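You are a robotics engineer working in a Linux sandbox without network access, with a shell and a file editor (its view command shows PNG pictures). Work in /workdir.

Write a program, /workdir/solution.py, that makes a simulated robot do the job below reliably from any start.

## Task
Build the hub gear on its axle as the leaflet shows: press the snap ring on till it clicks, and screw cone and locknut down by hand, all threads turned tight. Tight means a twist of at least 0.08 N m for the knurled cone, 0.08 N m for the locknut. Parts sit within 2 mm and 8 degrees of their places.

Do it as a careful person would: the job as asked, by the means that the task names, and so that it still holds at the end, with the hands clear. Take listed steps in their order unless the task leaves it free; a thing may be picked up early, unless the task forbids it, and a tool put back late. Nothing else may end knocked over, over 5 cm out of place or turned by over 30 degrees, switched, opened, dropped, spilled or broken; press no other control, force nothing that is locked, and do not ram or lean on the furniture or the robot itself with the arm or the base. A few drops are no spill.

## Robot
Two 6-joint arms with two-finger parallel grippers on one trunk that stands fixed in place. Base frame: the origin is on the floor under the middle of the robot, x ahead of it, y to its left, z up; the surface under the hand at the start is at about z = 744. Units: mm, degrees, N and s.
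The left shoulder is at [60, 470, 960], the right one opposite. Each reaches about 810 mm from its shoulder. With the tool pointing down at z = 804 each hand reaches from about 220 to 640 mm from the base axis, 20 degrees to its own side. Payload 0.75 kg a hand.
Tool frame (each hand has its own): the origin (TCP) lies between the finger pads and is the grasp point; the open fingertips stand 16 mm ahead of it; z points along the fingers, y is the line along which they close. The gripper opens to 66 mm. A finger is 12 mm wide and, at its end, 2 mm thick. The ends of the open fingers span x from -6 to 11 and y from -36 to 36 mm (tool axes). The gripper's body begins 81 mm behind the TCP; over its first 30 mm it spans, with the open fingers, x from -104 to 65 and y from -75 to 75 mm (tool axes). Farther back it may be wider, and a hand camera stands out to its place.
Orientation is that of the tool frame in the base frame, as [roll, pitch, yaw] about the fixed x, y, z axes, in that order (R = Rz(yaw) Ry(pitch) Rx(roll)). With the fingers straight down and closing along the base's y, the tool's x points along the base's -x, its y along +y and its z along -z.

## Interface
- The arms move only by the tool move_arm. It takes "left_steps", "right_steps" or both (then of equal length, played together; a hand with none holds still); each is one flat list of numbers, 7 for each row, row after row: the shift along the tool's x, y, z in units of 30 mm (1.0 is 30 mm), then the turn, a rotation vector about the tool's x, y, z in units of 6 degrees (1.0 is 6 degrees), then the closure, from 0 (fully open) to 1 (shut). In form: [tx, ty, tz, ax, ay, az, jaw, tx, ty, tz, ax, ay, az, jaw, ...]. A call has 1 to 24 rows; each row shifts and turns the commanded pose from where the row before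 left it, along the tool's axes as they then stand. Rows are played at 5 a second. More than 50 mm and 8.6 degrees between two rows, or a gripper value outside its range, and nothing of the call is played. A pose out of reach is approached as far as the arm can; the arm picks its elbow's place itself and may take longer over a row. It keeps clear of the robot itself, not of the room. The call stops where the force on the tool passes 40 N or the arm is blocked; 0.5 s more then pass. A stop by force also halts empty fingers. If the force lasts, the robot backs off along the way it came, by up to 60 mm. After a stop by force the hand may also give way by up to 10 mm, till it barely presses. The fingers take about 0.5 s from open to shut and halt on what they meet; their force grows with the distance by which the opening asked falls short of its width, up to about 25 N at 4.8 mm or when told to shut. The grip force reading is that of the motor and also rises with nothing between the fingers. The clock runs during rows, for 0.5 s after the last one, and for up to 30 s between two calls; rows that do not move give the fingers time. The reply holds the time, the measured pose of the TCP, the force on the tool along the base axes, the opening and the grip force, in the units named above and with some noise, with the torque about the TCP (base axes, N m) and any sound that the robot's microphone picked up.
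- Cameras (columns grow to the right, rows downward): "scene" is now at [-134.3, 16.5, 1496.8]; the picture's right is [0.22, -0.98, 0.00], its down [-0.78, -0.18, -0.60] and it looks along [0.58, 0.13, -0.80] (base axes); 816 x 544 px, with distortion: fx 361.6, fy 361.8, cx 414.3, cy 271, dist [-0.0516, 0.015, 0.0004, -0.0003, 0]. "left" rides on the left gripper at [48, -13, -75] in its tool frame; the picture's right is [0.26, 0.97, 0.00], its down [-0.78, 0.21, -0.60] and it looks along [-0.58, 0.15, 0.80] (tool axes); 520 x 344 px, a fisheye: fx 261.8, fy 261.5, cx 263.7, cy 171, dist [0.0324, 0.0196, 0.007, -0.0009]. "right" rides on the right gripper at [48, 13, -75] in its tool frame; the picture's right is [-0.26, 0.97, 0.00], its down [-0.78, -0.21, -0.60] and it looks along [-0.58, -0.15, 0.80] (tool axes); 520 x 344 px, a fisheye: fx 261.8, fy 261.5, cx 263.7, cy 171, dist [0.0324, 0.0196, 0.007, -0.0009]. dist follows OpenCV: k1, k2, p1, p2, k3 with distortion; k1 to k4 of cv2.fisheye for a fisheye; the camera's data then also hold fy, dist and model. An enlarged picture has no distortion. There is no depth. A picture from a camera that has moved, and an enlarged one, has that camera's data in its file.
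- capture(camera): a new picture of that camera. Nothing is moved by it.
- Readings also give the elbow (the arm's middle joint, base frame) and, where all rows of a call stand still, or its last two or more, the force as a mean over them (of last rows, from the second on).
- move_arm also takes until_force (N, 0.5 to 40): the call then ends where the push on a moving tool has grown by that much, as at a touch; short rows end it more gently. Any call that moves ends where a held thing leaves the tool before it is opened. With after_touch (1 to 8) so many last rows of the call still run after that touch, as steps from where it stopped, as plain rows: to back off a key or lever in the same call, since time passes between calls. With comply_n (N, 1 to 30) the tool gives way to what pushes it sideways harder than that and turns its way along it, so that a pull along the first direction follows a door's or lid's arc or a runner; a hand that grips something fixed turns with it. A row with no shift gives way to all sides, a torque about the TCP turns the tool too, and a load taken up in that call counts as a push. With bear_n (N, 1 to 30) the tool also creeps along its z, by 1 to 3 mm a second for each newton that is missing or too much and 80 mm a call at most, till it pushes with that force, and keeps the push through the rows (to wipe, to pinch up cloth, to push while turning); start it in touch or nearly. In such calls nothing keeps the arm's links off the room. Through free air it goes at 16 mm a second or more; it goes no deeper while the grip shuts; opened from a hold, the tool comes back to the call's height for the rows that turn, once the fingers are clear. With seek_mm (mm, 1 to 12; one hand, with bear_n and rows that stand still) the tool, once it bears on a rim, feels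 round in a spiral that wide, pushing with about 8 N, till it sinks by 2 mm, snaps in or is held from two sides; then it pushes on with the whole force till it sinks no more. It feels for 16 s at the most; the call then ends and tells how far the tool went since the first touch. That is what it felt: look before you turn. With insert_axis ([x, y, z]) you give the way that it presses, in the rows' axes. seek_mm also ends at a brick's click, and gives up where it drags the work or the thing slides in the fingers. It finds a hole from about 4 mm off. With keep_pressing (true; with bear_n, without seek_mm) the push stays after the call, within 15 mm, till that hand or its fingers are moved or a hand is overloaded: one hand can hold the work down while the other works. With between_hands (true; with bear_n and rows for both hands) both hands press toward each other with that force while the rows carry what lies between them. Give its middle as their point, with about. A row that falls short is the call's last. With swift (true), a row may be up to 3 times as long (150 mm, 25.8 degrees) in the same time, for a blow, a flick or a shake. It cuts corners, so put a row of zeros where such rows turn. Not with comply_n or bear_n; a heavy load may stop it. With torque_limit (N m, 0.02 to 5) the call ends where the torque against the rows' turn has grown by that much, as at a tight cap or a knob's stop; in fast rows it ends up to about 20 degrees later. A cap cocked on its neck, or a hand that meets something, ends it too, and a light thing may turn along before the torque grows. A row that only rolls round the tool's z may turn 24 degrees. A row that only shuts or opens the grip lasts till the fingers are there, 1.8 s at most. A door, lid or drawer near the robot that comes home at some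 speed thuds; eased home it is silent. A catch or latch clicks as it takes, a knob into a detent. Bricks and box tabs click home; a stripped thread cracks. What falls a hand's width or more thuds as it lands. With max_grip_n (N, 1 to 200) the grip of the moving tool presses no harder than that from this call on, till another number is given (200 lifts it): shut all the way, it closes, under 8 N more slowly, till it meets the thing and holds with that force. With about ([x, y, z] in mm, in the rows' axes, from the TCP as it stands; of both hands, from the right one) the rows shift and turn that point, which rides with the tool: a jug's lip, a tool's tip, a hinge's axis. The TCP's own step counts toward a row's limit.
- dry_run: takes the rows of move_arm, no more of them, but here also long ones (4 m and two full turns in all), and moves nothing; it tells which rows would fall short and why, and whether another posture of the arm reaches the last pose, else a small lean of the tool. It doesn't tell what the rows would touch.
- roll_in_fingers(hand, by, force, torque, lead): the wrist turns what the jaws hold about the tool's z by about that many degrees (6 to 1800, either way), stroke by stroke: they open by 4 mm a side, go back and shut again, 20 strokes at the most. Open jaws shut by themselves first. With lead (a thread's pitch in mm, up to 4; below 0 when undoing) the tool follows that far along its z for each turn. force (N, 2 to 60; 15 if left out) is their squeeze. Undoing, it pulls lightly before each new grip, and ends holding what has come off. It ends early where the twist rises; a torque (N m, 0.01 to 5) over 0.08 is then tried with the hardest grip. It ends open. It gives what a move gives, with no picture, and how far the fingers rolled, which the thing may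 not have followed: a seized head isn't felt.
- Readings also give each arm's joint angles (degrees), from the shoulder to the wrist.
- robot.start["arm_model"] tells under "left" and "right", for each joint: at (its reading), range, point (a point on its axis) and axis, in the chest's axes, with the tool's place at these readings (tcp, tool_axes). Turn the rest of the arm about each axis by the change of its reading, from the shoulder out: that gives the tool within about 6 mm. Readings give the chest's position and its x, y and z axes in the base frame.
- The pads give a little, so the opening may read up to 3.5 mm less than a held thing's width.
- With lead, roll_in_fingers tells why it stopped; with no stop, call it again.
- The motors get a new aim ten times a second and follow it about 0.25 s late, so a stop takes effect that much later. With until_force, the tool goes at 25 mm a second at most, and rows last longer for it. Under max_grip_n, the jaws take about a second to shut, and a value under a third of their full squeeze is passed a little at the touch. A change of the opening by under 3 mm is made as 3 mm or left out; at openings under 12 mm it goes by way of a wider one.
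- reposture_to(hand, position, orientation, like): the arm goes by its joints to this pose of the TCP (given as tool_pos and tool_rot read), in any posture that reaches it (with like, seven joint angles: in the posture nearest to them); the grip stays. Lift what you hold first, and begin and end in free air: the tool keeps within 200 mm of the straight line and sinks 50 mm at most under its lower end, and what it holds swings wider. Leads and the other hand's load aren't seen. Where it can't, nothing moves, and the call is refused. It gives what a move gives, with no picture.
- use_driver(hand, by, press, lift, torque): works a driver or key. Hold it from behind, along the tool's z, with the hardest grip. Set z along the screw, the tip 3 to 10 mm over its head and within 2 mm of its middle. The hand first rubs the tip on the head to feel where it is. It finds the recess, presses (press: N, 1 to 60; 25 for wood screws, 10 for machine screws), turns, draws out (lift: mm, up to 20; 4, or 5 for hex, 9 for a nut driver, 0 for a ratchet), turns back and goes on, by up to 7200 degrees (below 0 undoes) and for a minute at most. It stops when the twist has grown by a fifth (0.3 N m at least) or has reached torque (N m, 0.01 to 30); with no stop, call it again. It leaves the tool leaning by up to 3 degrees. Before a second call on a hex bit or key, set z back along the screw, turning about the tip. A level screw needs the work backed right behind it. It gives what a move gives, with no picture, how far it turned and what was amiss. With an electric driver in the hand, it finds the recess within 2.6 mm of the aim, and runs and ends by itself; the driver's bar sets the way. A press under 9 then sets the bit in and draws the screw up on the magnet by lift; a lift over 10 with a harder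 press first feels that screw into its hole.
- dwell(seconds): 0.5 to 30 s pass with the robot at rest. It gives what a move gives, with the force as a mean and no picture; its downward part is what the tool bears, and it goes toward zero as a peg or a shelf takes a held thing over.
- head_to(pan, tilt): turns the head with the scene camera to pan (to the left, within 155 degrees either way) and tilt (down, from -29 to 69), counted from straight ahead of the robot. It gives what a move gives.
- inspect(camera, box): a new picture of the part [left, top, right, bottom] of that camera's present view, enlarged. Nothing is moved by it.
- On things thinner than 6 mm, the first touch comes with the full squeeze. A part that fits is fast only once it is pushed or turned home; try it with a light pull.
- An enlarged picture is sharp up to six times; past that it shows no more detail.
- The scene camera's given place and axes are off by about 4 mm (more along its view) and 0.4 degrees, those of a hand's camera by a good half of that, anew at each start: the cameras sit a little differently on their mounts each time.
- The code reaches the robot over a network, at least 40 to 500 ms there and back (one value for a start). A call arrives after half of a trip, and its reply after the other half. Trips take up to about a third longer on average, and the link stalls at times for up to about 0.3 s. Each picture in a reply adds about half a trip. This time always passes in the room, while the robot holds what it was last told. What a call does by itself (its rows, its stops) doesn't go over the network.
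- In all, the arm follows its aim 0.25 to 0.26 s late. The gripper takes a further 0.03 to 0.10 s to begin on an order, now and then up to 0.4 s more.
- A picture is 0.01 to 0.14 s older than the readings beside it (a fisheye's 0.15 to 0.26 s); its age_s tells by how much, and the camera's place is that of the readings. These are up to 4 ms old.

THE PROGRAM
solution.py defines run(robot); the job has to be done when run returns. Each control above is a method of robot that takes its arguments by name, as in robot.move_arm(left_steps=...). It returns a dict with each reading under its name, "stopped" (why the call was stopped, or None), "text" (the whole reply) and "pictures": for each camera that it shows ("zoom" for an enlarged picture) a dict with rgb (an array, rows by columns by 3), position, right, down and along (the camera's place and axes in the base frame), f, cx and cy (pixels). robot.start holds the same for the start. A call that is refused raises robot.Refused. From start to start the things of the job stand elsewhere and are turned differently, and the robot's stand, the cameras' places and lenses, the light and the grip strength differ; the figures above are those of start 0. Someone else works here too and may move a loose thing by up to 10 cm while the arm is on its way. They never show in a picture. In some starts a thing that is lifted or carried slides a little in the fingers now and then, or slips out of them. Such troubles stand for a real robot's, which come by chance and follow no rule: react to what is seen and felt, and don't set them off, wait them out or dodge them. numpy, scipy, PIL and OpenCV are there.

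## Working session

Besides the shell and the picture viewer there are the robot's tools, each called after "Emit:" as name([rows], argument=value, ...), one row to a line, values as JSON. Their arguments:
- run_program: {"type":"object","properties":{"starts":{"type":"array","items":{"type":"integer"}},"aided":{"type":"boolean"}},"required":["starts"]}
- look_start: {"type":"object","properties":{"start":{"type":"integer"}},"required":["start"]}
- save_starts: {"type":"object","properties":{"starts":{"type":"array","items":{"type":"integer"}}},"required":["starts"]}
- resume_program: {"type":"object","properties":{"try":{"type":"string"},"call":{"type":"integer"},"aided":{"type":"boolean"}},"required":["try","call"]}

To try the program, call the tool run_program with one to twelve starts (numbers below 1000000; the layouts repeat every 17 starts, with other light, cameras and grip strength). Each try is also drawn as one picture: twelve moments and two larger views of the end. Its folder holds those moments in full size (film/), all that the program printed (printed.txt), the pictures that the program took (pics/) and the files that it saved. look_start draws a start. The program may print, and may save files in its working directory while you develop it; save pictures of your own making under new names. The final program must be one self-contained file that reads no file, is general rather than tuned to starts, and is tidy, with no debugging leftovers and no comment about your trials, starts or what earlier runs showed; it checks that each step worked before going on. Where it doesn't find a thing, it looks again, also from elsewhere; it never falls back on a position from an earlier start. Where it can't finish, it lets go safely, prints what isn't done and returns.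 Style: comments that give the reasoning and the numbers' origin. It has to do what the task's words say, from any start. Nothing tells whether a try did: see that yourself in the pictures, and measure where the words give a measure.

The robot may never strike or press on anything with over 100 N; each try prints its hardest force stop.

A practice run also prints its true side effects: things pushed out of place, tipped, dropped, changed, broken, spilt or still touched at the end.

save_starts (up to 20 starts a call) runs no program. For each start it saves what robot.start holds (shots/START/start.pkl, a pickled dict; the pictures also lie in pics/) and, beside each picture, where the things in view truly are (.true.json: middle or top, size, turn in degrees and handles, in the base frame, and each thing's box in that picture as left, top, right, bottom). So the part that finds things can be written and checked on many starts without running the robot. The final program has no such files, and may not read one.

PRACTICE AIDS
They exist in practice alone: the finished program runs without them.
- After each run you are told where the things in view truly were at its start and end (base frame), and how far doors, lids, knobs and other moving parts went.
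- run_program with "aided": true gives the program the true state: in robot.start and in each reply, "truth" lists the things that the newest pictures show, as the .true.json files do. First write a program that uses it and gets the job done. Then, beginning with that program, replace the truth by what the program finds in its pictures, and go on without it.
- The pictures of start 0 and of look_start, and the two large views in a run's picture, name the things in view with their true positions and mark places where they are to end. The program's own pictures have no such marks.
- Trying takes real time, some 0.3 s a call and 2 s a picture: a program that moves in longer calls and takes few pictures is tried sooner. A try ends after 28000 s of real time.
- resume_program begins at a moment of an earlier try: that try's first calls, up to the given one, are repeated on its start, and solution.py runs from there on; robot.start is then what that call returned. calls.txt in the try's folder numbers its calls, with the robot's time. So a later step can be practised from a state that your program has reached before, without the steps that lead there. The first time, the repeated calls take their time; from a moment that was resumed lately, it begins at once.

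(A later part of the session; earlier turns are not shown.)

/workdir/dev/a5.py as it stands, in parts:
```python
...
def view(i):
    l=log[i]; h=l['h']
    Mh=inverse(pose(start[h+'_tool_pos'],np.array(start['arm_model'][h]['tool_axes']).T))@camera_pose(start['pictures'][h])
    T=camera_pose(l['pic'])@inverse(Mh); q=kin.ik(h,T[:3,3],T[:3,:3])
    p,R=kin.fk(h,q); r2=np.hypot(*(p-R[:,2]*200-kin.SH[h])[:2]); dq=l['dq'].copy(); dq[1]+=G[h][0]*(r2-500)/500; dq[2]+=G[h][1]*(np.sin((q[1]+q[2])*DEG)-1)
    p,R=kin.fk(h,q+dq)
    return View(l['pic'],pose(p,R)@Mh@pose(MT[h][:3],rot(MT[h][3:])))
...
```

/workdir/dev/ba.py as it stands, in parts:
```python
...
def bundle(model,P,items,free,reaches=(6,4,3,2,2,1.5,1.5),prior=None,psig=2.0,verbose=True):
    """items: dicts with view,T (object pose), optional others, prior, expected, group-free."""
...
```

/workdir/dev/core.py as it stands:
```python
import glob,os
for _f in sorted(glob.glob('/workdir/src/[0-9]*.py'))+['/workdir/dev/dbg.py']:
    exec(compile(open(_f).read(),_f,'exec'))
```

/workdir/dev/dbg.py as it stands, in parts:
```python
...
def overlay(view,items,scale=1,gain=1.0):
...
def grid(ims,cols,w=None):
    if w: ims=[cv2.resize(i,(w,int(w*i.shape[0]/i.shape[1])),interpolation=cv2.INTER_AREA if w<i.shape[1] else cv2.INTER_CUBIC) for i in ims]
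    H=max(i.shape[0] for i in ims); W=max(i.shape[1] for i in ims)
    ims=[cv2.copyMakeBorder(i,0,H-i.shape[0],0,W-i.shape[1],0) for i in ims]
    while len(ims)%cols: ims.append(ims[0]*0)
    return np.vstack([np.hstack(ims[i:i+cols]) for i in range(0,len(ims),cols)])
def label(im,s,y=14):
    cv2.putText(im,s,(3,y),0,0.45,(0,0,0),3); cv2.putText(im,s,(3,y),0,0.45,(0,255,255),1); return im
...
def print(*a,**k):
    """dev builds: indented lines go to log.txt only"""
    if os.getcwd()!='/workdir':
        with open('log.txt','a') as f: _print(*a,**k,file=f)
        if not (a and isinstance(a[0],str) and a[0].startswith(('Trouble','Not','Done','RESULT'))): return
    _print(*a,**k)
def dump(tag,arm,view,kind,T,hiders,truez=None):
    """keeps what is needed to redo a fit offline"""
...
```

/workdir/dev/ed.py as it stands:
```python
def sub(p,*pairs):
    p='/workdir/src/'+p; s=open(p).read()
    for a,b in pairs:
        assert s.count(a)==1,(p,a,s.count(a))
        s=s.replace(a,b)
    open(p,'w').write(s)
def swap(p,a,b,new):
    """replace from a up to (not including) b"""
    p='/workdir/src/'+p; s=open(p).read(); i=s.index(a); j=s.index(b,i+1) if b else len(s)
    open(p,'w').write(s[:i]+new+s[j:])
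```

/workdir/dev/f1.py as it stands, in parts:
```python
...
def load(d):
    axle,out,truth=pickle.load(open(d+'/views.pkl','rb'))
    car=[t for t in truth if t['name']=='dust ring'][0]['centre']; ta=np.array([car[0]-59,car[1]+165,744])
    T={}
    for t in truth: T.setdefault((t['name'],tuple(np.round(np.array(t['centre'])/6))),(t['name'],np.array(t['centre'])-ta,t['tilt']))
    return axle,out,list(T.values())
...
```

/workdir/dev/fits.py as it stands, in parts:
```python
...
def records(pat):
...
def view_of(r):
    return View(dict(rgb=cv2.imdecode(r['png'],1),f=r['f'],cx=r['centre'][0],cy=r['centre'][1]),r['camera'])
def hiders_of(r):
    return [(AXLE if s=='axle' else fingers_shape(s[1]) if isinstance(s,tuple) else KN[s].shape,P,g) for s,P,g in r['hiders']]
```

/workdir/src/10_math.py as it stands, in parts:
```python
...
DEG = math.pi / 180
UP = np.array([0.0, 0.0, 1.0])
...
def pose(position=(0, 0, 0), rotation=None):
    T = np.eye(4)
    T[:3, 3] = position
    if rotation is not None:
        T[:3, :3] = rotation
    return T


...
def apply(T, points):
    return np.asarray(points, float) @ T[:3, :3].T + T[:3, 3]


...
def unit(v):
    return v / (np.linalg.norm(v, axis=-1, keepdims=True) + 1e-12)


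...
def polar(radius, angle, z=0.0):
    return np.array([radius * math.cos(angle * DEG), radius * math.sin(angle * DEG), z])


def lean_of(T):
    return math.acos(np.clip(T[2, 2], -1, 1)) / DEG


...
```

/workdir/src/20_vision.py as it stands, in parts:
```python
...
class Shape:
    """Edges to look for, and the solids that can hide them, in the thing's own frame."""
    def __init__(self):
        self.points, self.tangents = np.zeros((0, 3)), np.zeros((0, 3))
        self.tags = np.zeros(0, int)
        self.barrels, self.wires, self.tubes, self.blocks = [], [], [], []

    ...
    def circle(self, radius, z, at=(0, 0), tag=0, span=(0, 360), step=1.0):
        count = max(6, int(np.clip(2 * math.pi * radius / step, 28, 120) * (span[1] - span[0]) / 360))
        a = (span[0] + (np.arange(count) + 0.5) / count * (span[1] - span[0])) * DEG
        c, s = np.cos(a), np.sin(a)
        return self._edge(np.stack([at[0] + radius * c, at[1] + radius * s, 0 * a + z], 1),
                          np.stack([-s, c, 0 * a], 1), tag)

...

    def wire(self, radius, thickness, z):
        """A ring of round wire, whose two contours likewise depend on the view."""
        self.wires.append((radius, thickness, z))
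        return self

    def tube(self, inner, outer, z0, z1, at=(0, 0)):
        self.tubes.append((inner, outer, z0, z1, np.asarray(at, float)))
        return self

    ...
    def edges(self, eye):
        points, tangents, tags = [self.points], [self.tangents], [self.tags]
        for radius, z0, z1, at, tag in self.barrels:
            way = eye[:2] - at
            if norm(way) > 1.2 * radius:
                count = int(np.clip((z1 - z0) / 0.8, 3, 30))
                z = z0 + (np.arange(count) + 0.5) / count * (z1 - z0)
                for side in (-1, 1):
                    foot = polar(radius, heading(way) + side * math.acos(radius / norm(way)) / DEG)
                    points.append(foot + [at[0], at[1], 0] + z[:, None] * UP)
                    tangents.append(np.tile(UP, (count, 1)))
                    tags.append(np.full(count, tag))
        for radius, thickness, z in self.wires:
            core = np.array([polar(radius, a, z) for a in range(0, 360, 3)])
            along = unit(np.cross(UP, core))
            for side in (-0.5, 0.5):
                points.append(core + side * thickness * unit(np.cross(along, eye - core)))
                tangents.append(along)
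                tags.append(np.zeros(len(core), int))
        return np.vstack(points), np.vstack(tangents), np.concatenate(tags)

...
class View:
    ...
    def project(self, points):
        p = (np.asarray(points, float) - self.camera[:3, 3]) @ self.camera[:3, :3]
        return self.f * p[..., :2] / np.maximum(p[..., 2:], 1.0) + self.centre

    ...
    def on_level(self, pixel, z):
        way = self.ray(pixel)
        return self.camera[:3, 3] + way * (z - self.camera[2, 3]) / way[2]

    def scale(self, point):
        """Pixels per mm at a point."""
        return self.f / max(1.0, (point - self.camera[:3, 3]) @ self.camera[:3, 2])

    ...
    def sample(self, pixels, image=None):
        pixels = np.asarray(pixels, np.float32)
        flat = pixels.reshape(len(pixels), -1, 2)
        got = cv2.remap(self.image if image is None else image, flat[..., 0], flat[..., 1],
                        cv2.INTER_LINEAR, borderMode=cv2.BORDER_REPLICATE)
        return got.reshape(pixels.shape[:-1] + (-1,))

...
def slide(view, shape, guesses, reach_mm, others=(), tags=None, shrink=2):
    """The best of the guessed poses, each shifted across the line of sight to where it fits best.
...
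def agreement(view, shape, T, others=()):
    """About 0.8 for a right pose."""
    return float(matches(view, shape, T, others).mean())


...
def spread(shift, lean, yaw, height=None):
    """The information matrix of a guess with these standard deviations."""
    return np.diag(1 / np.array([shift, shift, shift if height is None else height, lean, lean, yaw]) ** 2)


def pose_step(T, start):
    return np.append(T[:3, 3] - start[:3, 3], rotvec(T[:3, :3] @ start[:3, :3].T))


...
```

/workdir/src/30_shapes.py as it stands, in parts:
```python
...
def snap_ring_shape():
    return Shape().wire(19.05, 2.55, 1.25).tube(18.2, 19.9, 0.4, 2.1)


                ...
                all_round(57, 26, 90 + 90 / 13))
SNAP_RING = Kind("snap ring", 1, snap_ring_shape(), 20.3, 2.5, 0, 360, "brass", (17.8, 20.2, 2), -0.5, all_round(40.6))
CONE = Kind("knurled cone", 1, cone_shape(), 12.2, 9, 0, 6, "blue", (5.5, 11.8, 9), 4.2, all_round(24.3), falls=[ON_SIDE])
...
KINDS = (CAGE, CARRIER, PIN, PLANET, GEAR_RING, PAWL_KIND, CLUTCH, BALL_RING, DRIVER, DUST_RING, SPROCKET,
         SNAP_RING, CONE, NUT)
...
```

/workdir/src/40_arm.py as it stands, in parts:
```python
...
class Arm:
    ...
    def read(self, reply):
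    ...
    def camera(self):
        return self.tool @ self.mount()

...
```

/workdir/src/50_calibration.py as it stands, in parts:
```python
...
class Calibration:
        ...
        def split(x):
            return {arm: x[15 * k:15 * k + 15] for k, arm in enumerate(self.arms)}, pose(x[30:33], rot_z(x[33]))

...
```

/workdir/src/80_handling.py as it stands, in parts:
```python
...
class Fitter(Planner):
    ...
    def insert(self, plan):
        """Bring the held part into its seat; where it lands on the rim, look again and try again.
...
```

View /workdir/m0.jpg

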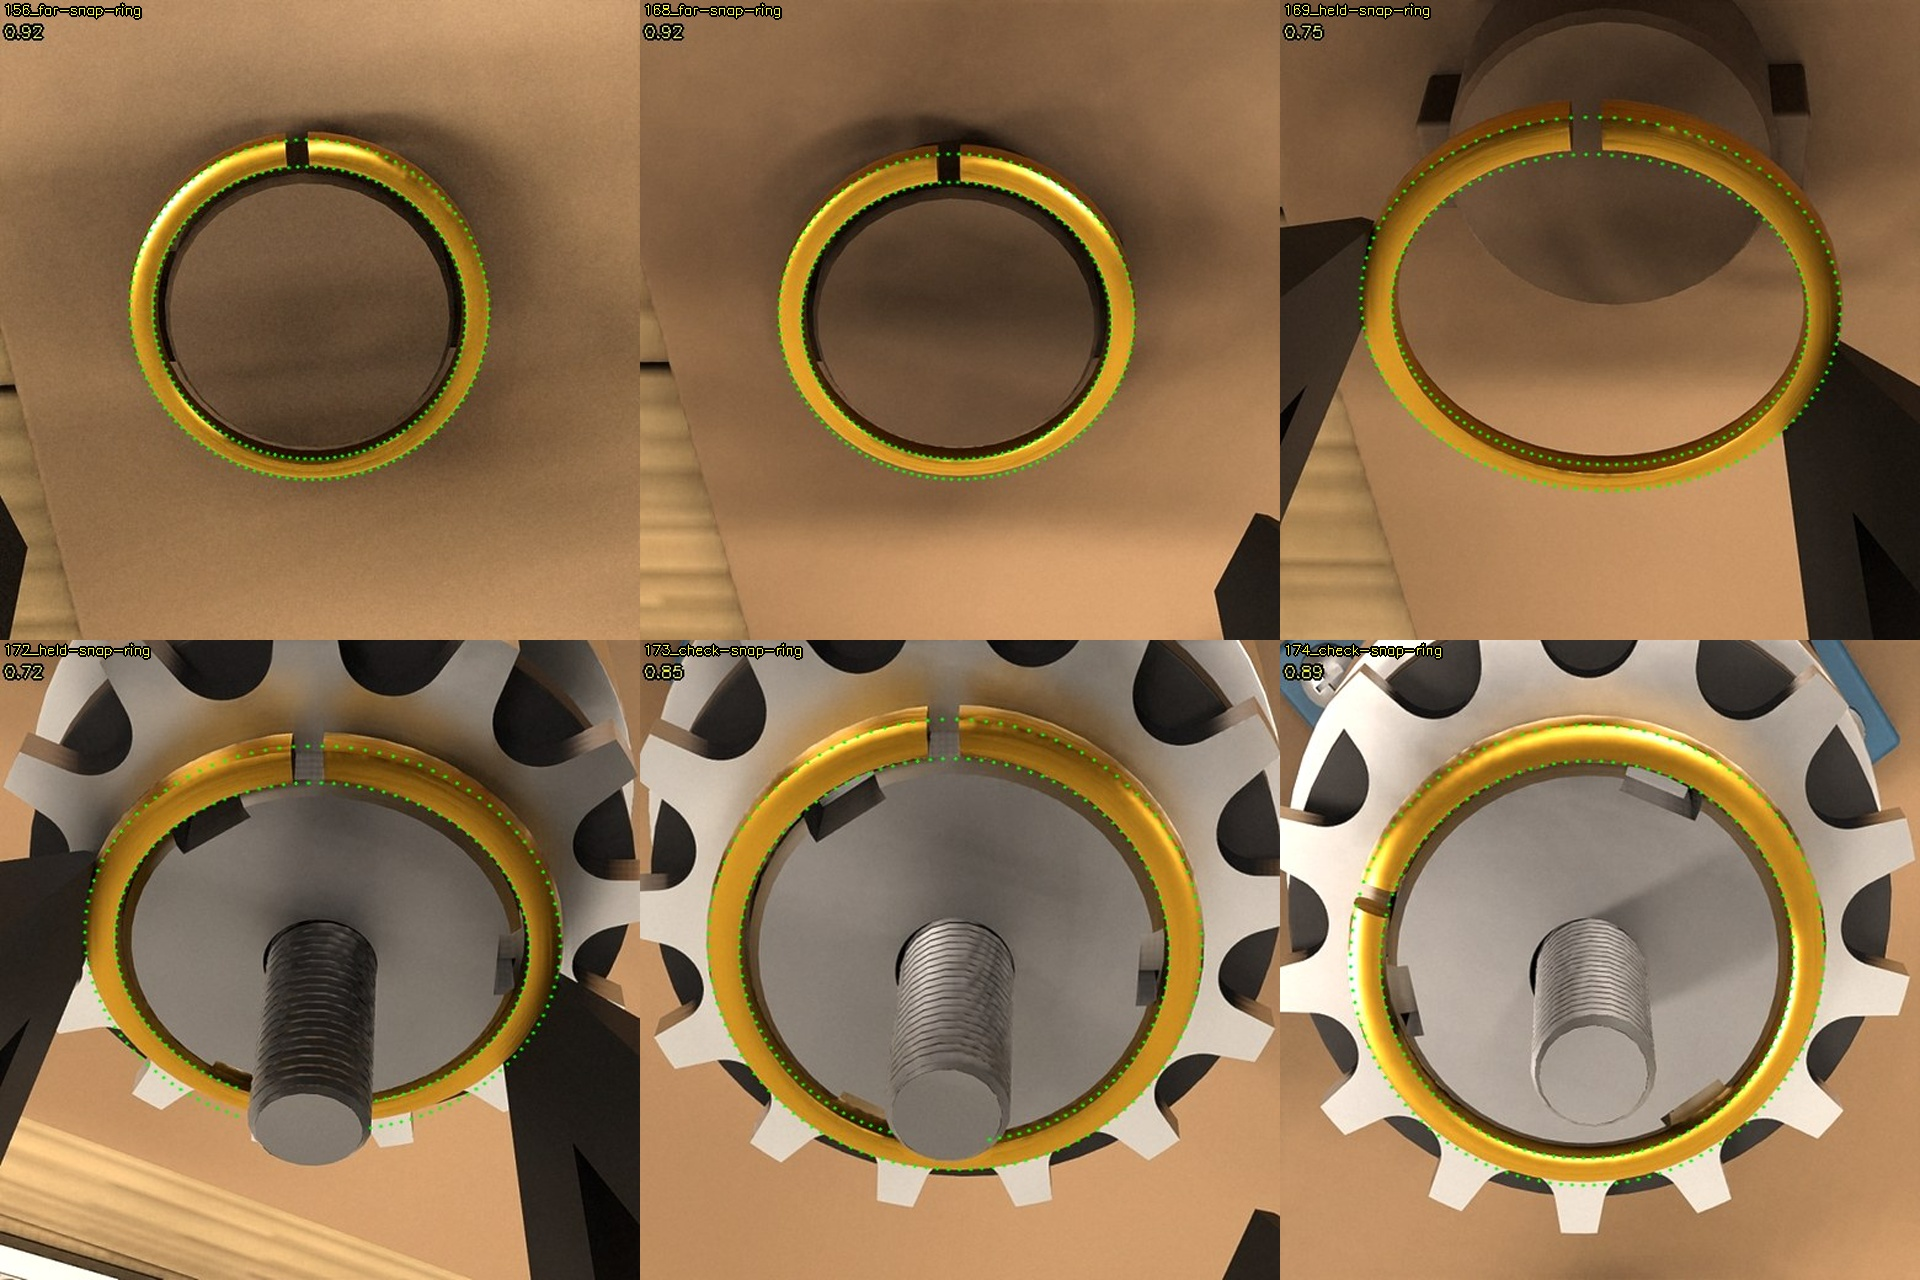

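```bash
cd /workdir; cat > dev/p6.py <<'E'
exec(open('/workdir/dev/fits.py').read())
R=[r for r in records('04[67]_*') if r['kind']=='snap ring']
print([(r['run'],r['tag'],r['z']) for r in R])
pickle.dump([{k:v for k,v in r.items() if k!='K'} for r in R],open('dev/p6.pkl','wb'))
ims=[]
for r in R[-12:]:
    v=view_of(r); T=r['T']
    ring=np.array([apply(T,polar(19.05,a,1.5)) for a in range(360)]); c=v.sample(v.project(ring),v.rgb)
    y=np.log((c[:,0]+5)/(c[:,2]+5)); y=np.convolve(np.r_[y[-2:],y,y[:2]],np.ones(5),'valid')
    p=v.project(ring[y.argmin()]); s=v.scale(T[:3,3])*6
    im=cv2.getRectSubPix(v.rgb[:,:,::-1].copy(),(int(2*s),int(2*s)),tuple(p))
    ims.append(label(cv2.resize(np.clip(im*1.2,0,255).astype(np.uint8),(400,400),interpolation=cv2.INTER_CUBIC),f"{r['run']} {r['tag']} {math.acos(unit(v.camera[:3,3]-T[:3,3])[2])/DEG:.0f}"))
cv2.imwrite('m0.jpg',grid(ims,4))
E
python3 dev/p6.py
```

```text
[('046_start30', 'loose', np.float64(755.6267029313208)), ('046_start30', 'loose', np.float64(755.6267029313208)), ('046_start30', 'loose', np.float64(755.6267029313208)), ('046_start30', 'loose', np.float64(755.6267029313208)), ('046_start31', 'loose', np.float64(754.347156742409)), ('046_start31', 'loose', np.float64(754.347156742409)), ('046_start31', 'loose', np.float64(754.347156742409)), ('046_start31', 'loose', np.float64(754.347156742409)), ('046_start31', 'loose', np.float64(754.347156742409)), ('046_start31', 'loose', np.float64(754.347156742409)), ('046_start32', 'loose', np.float64(755.6889292523507)), ('046_start32', 'loose', np.float64(755.6889292523507)), ('046_start32', 'loose', np.float64(755.6889292523507)), ('046_start32', 'loose', np.float64(755.6889292523507)), ('046_start32', 'loose', np.float64(755.6889292523507)), ('046_start32', 'loose', np.float64(755.6889292523507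)), ('046_start34', 'loose', np.float64(755.6277064639157)), ('046_start34', 'loose', np.float64(755.6277064639157)), ('046_start34', 'loose', np.float64(755.6277064639157)), ('046_start34', 'loose', np.float64(755.6277064639157)), ('046_start35', 'loose', np.float64(754.8316554373685)), ('046_start35', 'loose', np.float64(754.8316554373685)), ('046_start35', 'loose', np.float64(754.8316554373685)), ('046_start35', 'loose', np.float64(754.8316554373685)), ('046_start35', 'loose', np.float64(754.8316554373685)), ('046_start35', 'loose', np.float64(754.8316554373685)), ('047_start30', 'loose', np.float64(755.7114668426726)), ('047_start30', 'loose', np.float64(755.7114668426726)), ('047_start30', 'held', np.float64(782.0079994995875)), ('047_start30', 'held', None), ('047_start30', 'held', None), ('047_start30', 'held', None), ('047_start30', 'check', np.float64(841.4114668426727)), ('047_start30', 'check', np.float64(841.4114668426727)), ('047_start34', 'loose', np.float64(755.4693906534477)), ('047_start34', 'held', np.float64(779.0461396162234)), ('047_start34', 'held', None), ('047_start34', 'held', None), ('047_start34', 'check', np.float64(841.1693906534477)), ('047_start34', 'check', np.float64(841.1693906534477))]
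```

View /workdir/m0.jpg

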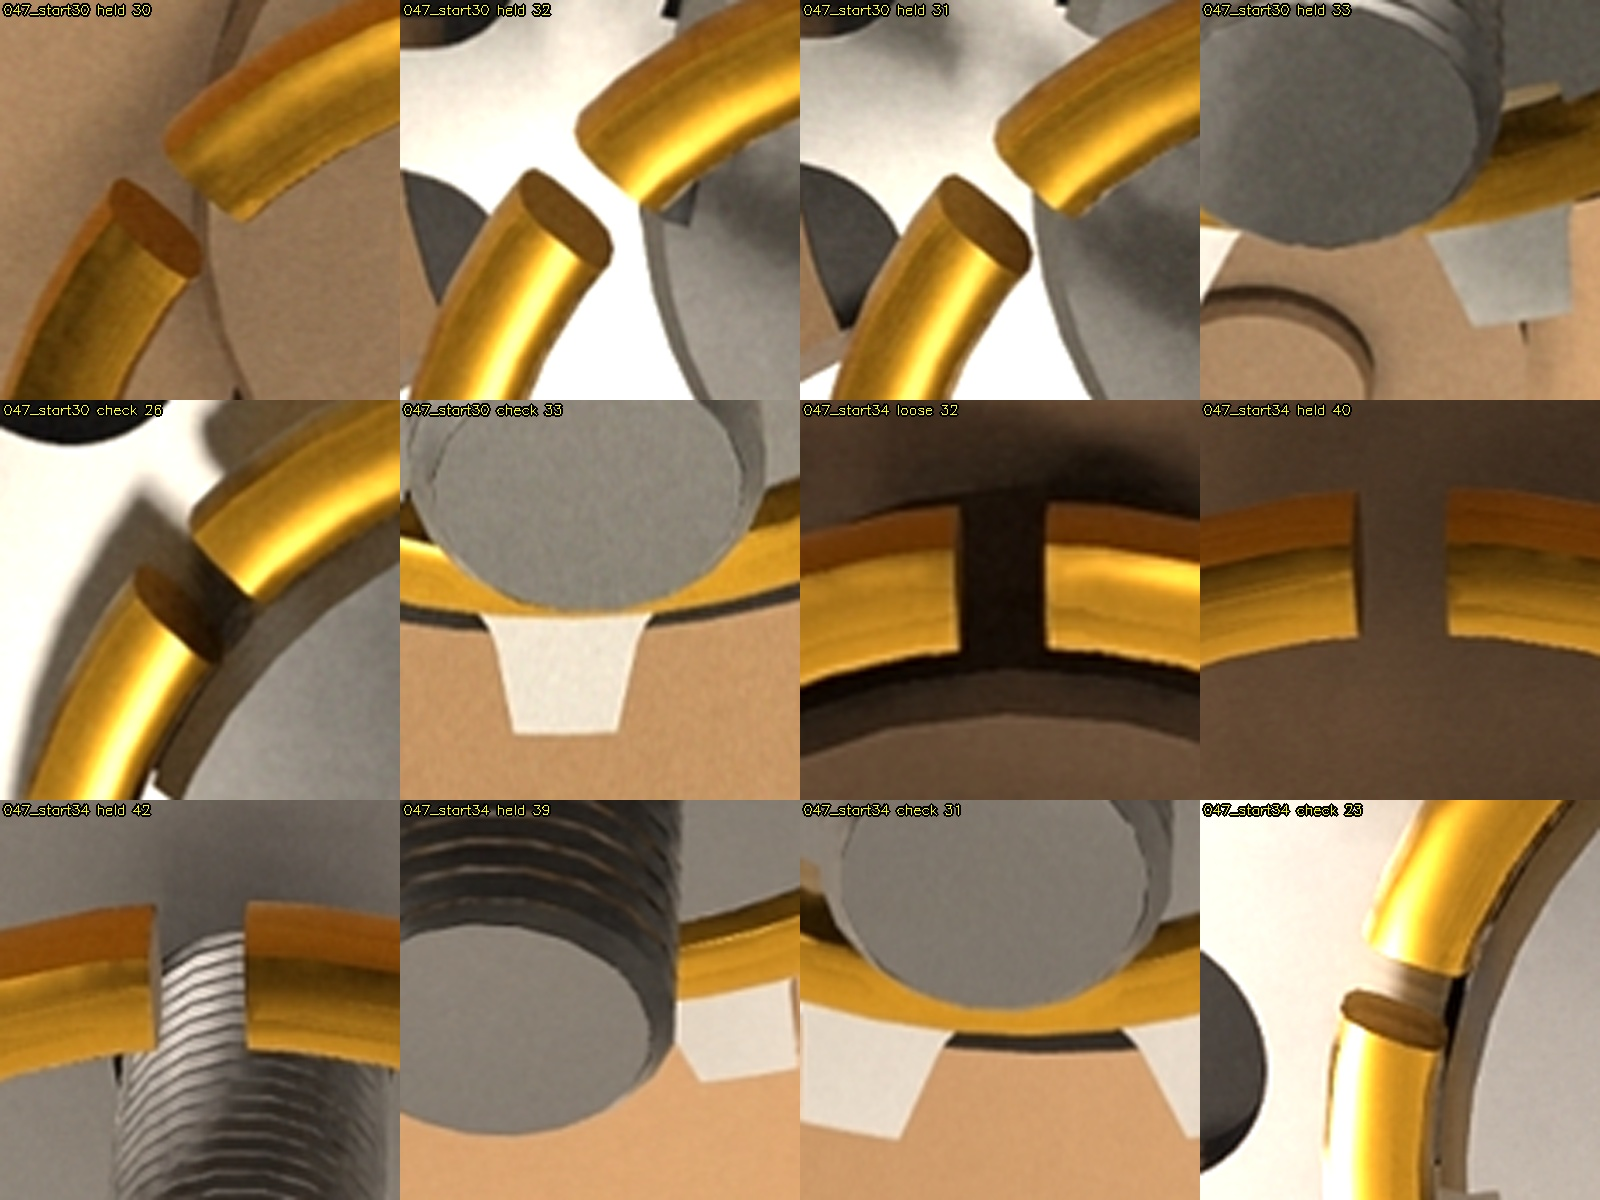

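```bash
cd /workdir; cat > /tmp/e2.py <<'E'
exec(open('/workdir/dev/ed.py').read())
sub('20_vision.py',
('''    def wire(self, radius, thickness, z):
        """A ring of round wire, whose two contours likewise depend on the view."""
        self.wires.append((radius, thickness, z))
        return self
''','''    def wire(self, radius, z, rounding, flat):
        """A ring of polished wire, square with rounded corners. Besides its contours, it shows the
        mirrored horizon as two lines; all four likewise depend on the view."""
        self.wires.append((radius, z, rounding, flat))
        return self
'''),
('''        for radius, thickness, z in self.wires:
            core = np.array([polar(radius, a, z) for a in range(0, 360, 3)])
            along = unit(np.cross(UP, core))
            for side in (-0.5, 0.5):
                points.append(core + side * thickness * unit(np.cross(along, eye - core)))
                tangents.append(along)
                tags.append(np.zeros(len(core), int))
''','''        for radius, z, rounding, flat in self.wires:
            out = np.array([polar(1, a) for a in range(0, 360, 4)])
            way = eye - radius * out - z * UP
            sight = np.arctan2(way[:, 2], (way * out).sum(1))[:, None]
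            for normal in (sight - math.pi / 2, sight + math.pi / 2, sight / 2, sight / 2 + math.pi / 2):
                across, up = (rounding * f(normal) + flat * np.sign(f(normal)) for f in (np.cos, np.sin))
                points.append((radius + across) * out + (z + up) * UP)
                tangents.append(np.cross(UP, out))
                tags.append(np.zeros(len(out), int))
'''))
sub('30_shapes.py',('wire(19.05, 2.55, 1.25)','wire(19.05, 1.5, 1.2, 0.3)'))
E
python3 /tmp/e2.py
cat > dev/p7.py <<'E'
import sys; sys.path.insert(0,'/workdir/dev')
exec(open('/workdir/dev/fits.py').read())
exec(open('/workdir/dev/ba.py').read().split('\n',1)[1])
R=pickle.load(open('dev/p6.pkl','rb'))
def model(P): return Shape().wire(P['R'],1.5,P['rho'],P['flat']).tube(18.3,19.8,0.7,2.3)
P=dict(R=19.05,rho=1.2,flat=0.3); S=model(P); items=[]
for r in R:
    v=view_of(r); h=hiders_of(r); T=r['T']
    T=slide(v,S,[T],2,h,shrink=2)
    pr=spread(3,3,4,3) if r['tag']!='loose' else spread(3,0.3,4,0.7)
    if r['tag']=='loose': T=pose(v.on_level(v.project(T[:3,3]),r['z']-0.7))
    items.append(dict(T=T,sights=[(v,h)],prior=pr,r=r))
for k in range(2): P=bundle(model,P,items,list(P),reaches=(4,3,2,2,1.5,1.5))
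S=model(P); ims=[]
for it in items:
    r=it['r']; v,h=it['sights'][0]
    print(r['run'],r['tag'],'%.2f'%agreement(v,S,it['T'],h),pose_step(it['T'],r['T']),None if r['z'] is None else round(it['T'][2,3]-r['z'],1),round(lean_of(it['T']),1))
    ims.append(overlay(v,[(S,it['T'],h)]))
cv2.imwrite('m0.jpg',grid([ims[i] for i in (0,27,28,30,35,38)],3,640))
E
python3 dev/p7.py
```

```text
R=18.87(0.02), rho=0.14(0.01), flat=1.17(0.01) share 0.89
R=18.87(0.02), rho=0.13(0.01), flat=1.18(0.01) share 0.91
046_start30 loose 0.95 [-0.66 -0.5  -0.47 -0.55  0.88  0.  ] -0.6 0.0
046_start30 loose 0.94 [-0.4  -0.69 -0.52 -0.7   0.67  0.02] -0.7 0.1
046_start30 loose 0.94 [-0.5  -0.32 -0.54 -0.32  0.62  0.01] -0.7 0.0
046_start30 loose 0.95 [-0.6  -0.45  0.03 -0.12  0.49 -0.  ] -0.1 0.0
046_start31 loose 0.95 [-0.58 -0.53 -0.38 -0.47  0.42 -0.01] -1.0 0.1
046_start31 loose 0.94 [-0.87 -0.28 -0.49  0.01  1.06 -0.03] -0.9 0.2
046_start31 loose 0.95 [-0.3  -0.65 -0.53 -0.6   0.15  0.  ] -1.0 0.2
046_start31 loose 0.93 [-0.87 -0.88 -0.28 -1.06  1.01 -0.02] -1.5 0.2
046_start31 loose 0.95 [-0.43 -0.29 -0.47 -0.35  0.21  0.01] -1.0 0.1
046_start31 loose 0.95 [-0.47 -0.4   0.01  0.06 -0.15  0.02] -0.6 0.1
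046_start32 loose 0.95 [-0.63 -0.48 -0.47 -0.47  0.56 -0.01] -1.2 0.2
046_start32 loose 0.94 [-0.91 -0.24 -0.46  0.05  1.03 -0.1 ] -1.4 0.3
046_start32 loose 0.94 [-0.39 -0.67 -0.54 -0.61  0.3  -0.  ] -1.2 0.2
046_start32 loose 0.92 [-0.99 -0.81 -0.32 -0.96  1.16 -0.08] -1.4 0.4
046_start32 loose 0.94 [-0.44 -0.27 -0.49 -0.42  0.28  0.01] -1.2 0.2
046_start32 loose 0.95 [-0.48 -0.35 -0.09  0.09 -0.25 -0.  ] -0.3 0.2
046_start34 loose 0.95 [-0.59 -0.67 -0.41 -0.68  0.45 -0.02] -0.6 0.1
046_start34 loose 0.95 [-0.3  -0.72 -0.1   0.71  0.01  0.03] -0.7 0.1
046_start34 loose 0.95 [-0.44 -0.39 -0.48 -0.6   0.28  0.  ] -0.9 0.1
046_start34 loose 0.96 [-0.45 -0.47 -0.02  0.02 -0.1   0.01] -0.3 0.1
046_start35 loose 0.94 [-0.68 -0.41 -0.46 -0.43  0.8  -0.  ] -0.6 0.1
046_start35 loose 0.94 [-0.97 -0.17 -0.44  0.01  1.28  0.  ] -0.7 0.1
046_start35 loose 0.96 [-0.52 -0.68 -0.41 -0.69  0.65  0.01] -0.3 0.1
046_start35 loose 0.91 [-0.97 -0.7  -0.38 -0.91  1.29 -0.05] -0.5 0.2
046_start35 loose 0.94 [-0.51 -0.24 -0.52 -0.22  0.59  0.  ] -0.4 0.1
046_start35 loose 0.95 [-0.61 -0.35  0.04  0.02  0.22 -0.  ] -0.2 0.0
047_start30 loose 0.94 [-0.46  0.05 -0.44 -0.09 -0.21 -0.  ] -0.8 0.1
047_start30 loose 0.94 [-0.36  0.38 -0.39  0.35  0.25  0.01] -0.8 0.1
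047_start30 held 0.86 [-0.28  0.3  -0.64 -0.74 -0.71  0.03] -0.6 1.2
047_start30 held 0.85 [ 0.12 -0.64 -0.52 -0.84  0.52 -0.  ] None 0.7
047_start30 held 0.85 [-0.22 -0.2  -0.93  1.16 -0.9   0.03] None 1.4
047_start30 held 0.72 [ 0.15 -0.51 -0.34  0.6  -0.64  0.03] None 1.9
047_start30 check 0.87 [ 0.13 -0.52 -0.29  0.65 -0.07  0.01] 0.6 0.2
047_start30 check 0.89 [-0.72 -0.14 -0.52 -0.14  1.01  0.  ] 0.1 0.1
047_start34 loose 0.95 [-0.67  0.07 -0.53  0.15  0.69 -0.02] 0.2 0.1
047_start34 held 0.90 [-0.53  0.06 -0.65 -0.18 -1.38  0.01] 0.8 0.4
047_start34 held 0.77 [-0.83 -0.39 -0.94  0.06  0.17  0.01] None 2.9
047_start34 held 0.85 [-0.64 -0.3  -0.84 -0.57  1.26 -0.02] None 1.2
047_start34 check 0.90 [-0.49 -0.23 -0.46  0.45 -0.9   0.01] 0.4 0.3
047_start34 check 0.89 [-0.37  0.29 -0.5   0.32  0.46  0.01] 0.1 0.2
```

View /workdir/m0.jpg

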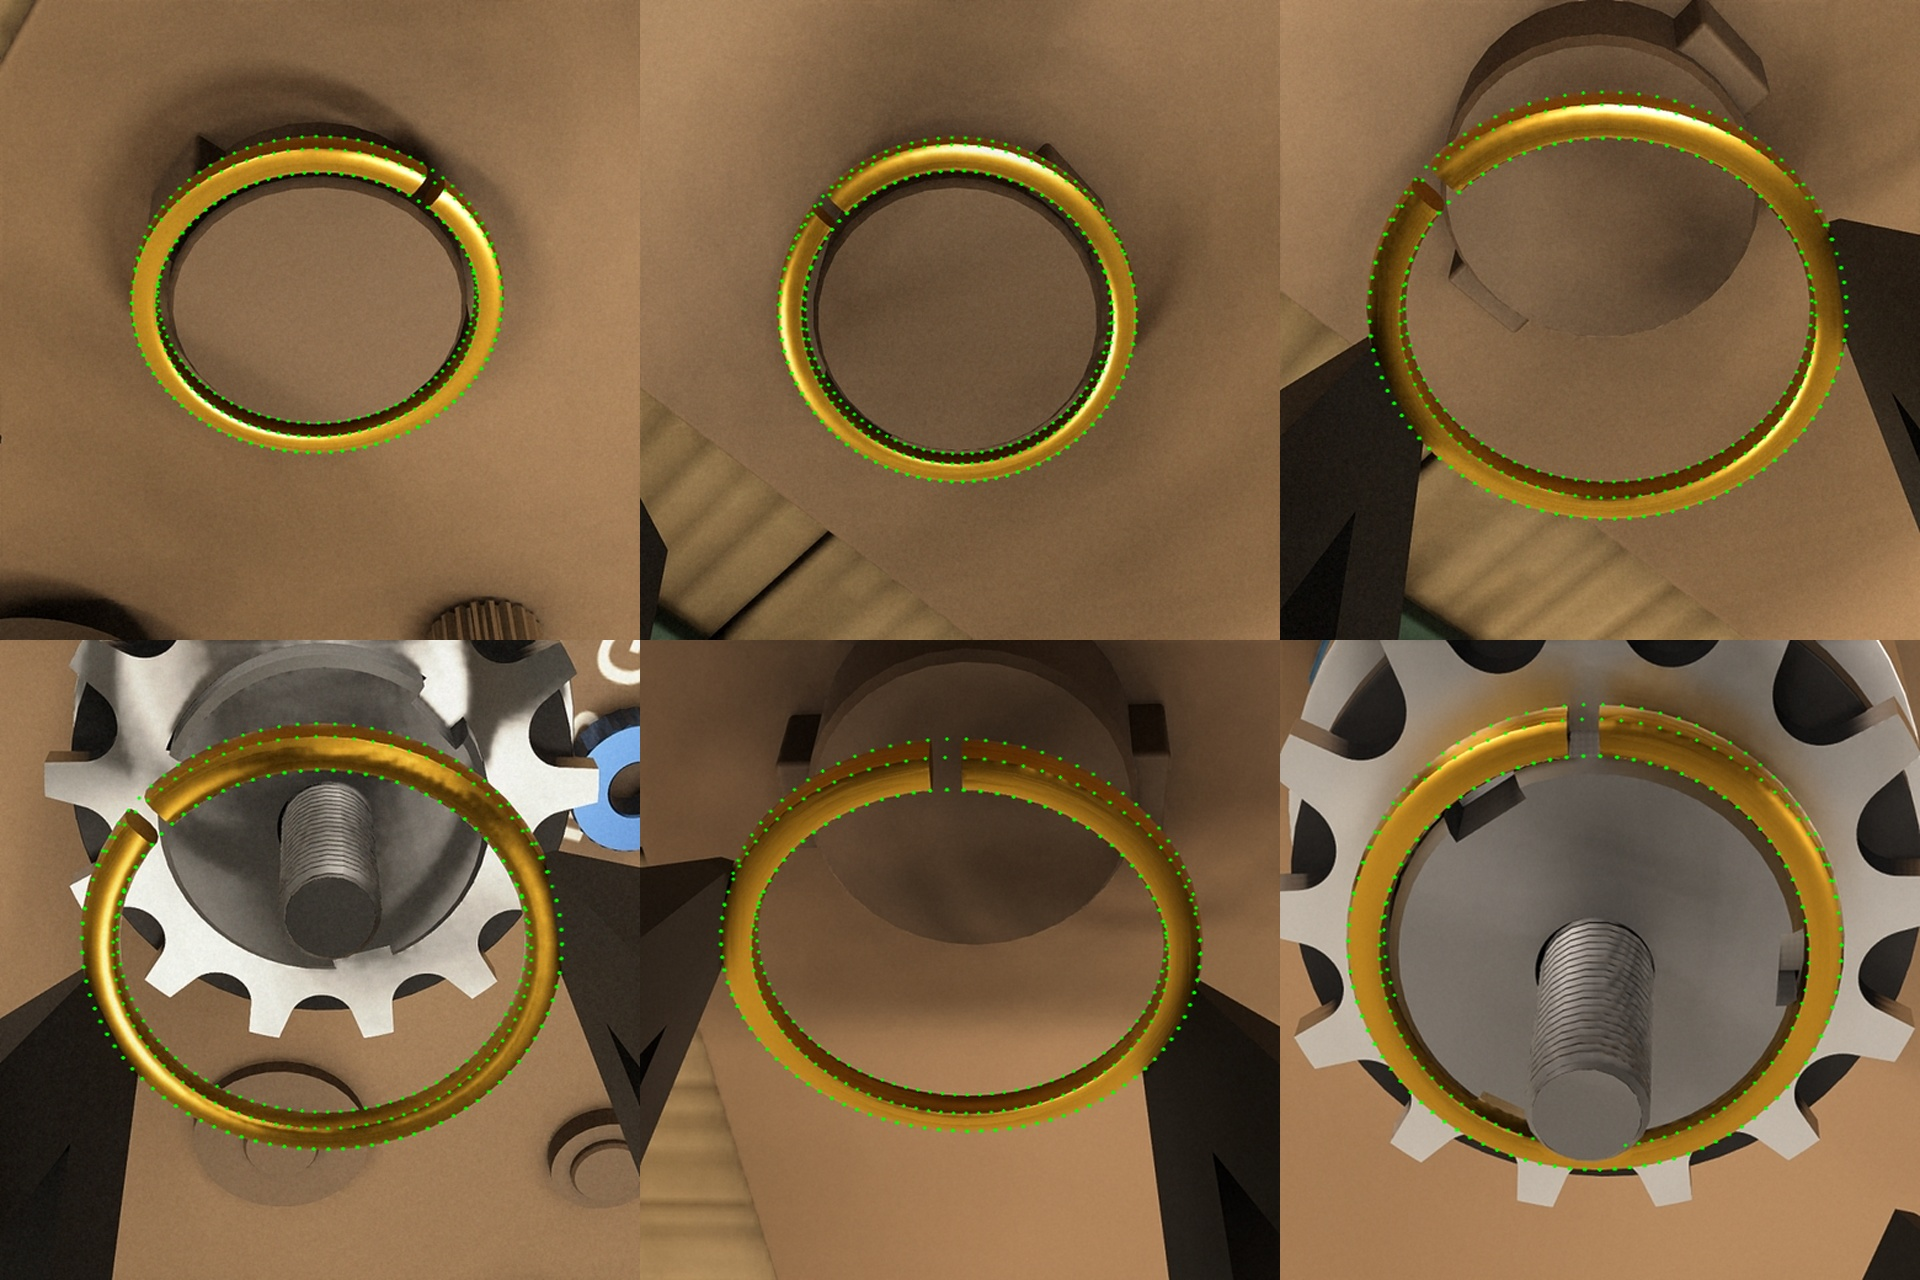

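```bash
cd /workdir; python3 - <<'E'
s=open('dev/p7.py').read()
s=s.replace("def model(P): return Shape().wire(P['R'],1.5,P['rho'],P['flat']).tube(18.3,19.8,0.7,2.3)","def model(P): return Shape().circle(P['a'],2.8,step=0.1).circle(P['b'],2.8,step=0.1).circle(P['c'],P['z'],step=0.1).circle(P['d'],P['z'],step=0.1).tube(max(P['a'],P['c']),min(P['b'],P['d']),P['z'],2.8)")
s=s.replace("P=dict(R=19.05,rho=1.2,flat=0.3)","P=dict(a=17.6,b=20.15,c=17.6,d=20.15,z=0.2)")
s=s.replace("    print(r['run']","    if r['run'][:3]=='047': print(r['run']")
open('dev/p7.py','w').write(s)
E
python3 dev/p7.py
```

```text
a=17.57(0.02), b=20.15(0.02), c=17.53(0.02), d=20.21(0.02), z=0.50(0.01) share 0.90
a=17.57(0.02), b=20.15(0.02), c=17.51(0.02), d=20.24(0.02), z=0.55(0.01) share 0.91
047_start30 loose 0.95 [-0.48  0.05 -0.47 -0.07 -0.17 -0.  ] -0.9 0.2
047_start30 loose 0.94 [-0.4   0.41 -0.35  0.4   0.36  0.02] -0.8 0.1
047_start30 held 0.89 [-0.34  0.35 -0.61 -0.6  -0.61  0.02] -0.6 1.4
047_start30 held 0.86 [ 0.15 -0.71 -0.46 -0.95  0.55 -0.  ] None 0.6
047_start30 held 0.85 [-0.19 -0.27 -0.87  1.04 -0.93  0.03] None 1.5
047_start30 held 0.75 [ 0.13 -0.53 -0.36  0.62 -0.86  0.03] None 2.1
047_start30 check 0.89 [ 0.13 -0.55 -0.28  0.68 -0.12  0.01] 0.6 0.3
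047_start30 check 0.89 [-0.77 -0.15 -0.51 -0.21  1.02  0.  ] 0.2 0.0
047_start34 loose 0.95 [-0.73  0.08 -0.53  0.15  0.77 -0.02] 0.2 0.1
047_start34 held 0.90 [-0.59  0.07 -0.67 -0.15 -1.3   0.  ] 0.8 0.4
047_start34 held 0.90 [-0.58 -0.26 -0.94 -0.56  1.29  0.  ] None 1.6
047_start34 held 0.86 [-0.66 -0.31 -0.88 -0.57  1.2  -0.02] None 1.1
047_start34 check 0.86 [-0.5  -0.23 -0.36  0.28 -0.24 -0.  ] 0.5 0.6
047_start34 check 0.91 [-0.41  0.32 -0.44  0.48  0.48  0.01] 0.2 0.2
```

```bash
cd /workdir; cat > /tmp/e3.py <<'E'
exec(open('/workdir/dev/ed.py').read())
swap('20_vision.py','    def wire(self','    def tube(self','')
swap('20_vision.py','        for radius, z, rounding, flat in self.wires','        return np.vstack(points), np.vstack(tangents)','')
sub('20_vision.py',('self.barrels, self.wires, self.tubes, self.blocks = [], [], [], []','self.barrels, self.tubes, self.blocks = [], [], []'))
sub('30_shapes.py',('return Shape().wire(19.05, 1.5, 1.2, 0.3).tube(18.2, 19.9, 0.4, 2.1)','return Shape().circle(17.57, 2.8).circle(20.15, 2.8).circle(17.52, 0.55).circle(20.24, 0.55).tube(17.57, 20.15, 0.55, 2.8)'),
('20.3, 2.5, 0, 360, "brass", (17.8, 20.2, 2), -0.5','20.25, 3, 0, 6, "brass", (17.6, 20.2, 2.5), -0.5'))
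E
python3 /tmp/e3.py; cat > dev/p8.py <<'E'
exec(open('/workdir/dev/fits.py').read())
S={}; ex={}
for r in records('047_*'):
    if r['tag'] not in('held','loose','check'): continue
    v=view_of(r); a=agreement(v,r['K'].shape,r['T'],hiders_of(r)); S.setdefault((r['kind'],r['tag']),[]).append(a)
    if r['tag']=='held' and r['z'] is not None and r['run'][-2:] in('30','34'): ex[r['kind']]=r
for k in KINDS: print(k.name.ljust(20),*[f"{t} {np.median(S.get((k.name,t),[0])):.2f}/{np.min(S.get((k.name,t),[0])):.2f}" for t in('loose','held','check')])
ims=[]
for n in ('ball cage','planet gear','bronze clutch','ball ring','knurled cone','locknut'):
    r=ex[n]; v=view_of(r); ims.append(overlay(v,[(r['K'].shape,r['T'],hiders_of(r))],scale=2,gain=1.2))
cv2.imwrite('m0.jpg',grid(ims,3,660))
E
python3 dev/p8.py
```

```text
ball cage            loose 0.89/0.78 held 0.82/0.75 check 0.87/0.80
planet carrier       loose 0.92/0.88 held 0.86/0.80 check 0.86/0.81
planet pin           loose 0.76/0.58 held 0.71/0.45 check 0.80/0.76
planet gear          loose 0.80/0.09 held 0.77/0.63 check 0.81/0.73
gear ring            loose 0.74/0.04 held 0.82/0.77 check 0.76/0.72
pawl                 loose 0.72/0.53 held 0.43/0.16 check 0.40/0.05
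bronze clutch        loose 0.69/0.63 held 0.70/0.57 check 0.68/0.63
ball ring            loose 0.73/0.72 held 0.71/0.65 check 0.77/0.74
sprocket driver      loose 0.83/0.76 held 0.79/0.74 check 0.77/0.74
dust ring            loose 0.88/0.80 held 0.75/0.69 check 0.86/0.85
three-lug sprocket   loose 0.74/0.69 held 0.66/0.61 check 0.83/0.76
snap ring            loose 0.77/0.74 held 0.53/0.44 check 0.66/0.52
knurled cone         loose 0.77/0.73 held 0.72/0.64 check 0.73/0.55
locknut              loose 0.80/0.76 held 0.78/0.73 check 0.85/0.77
```

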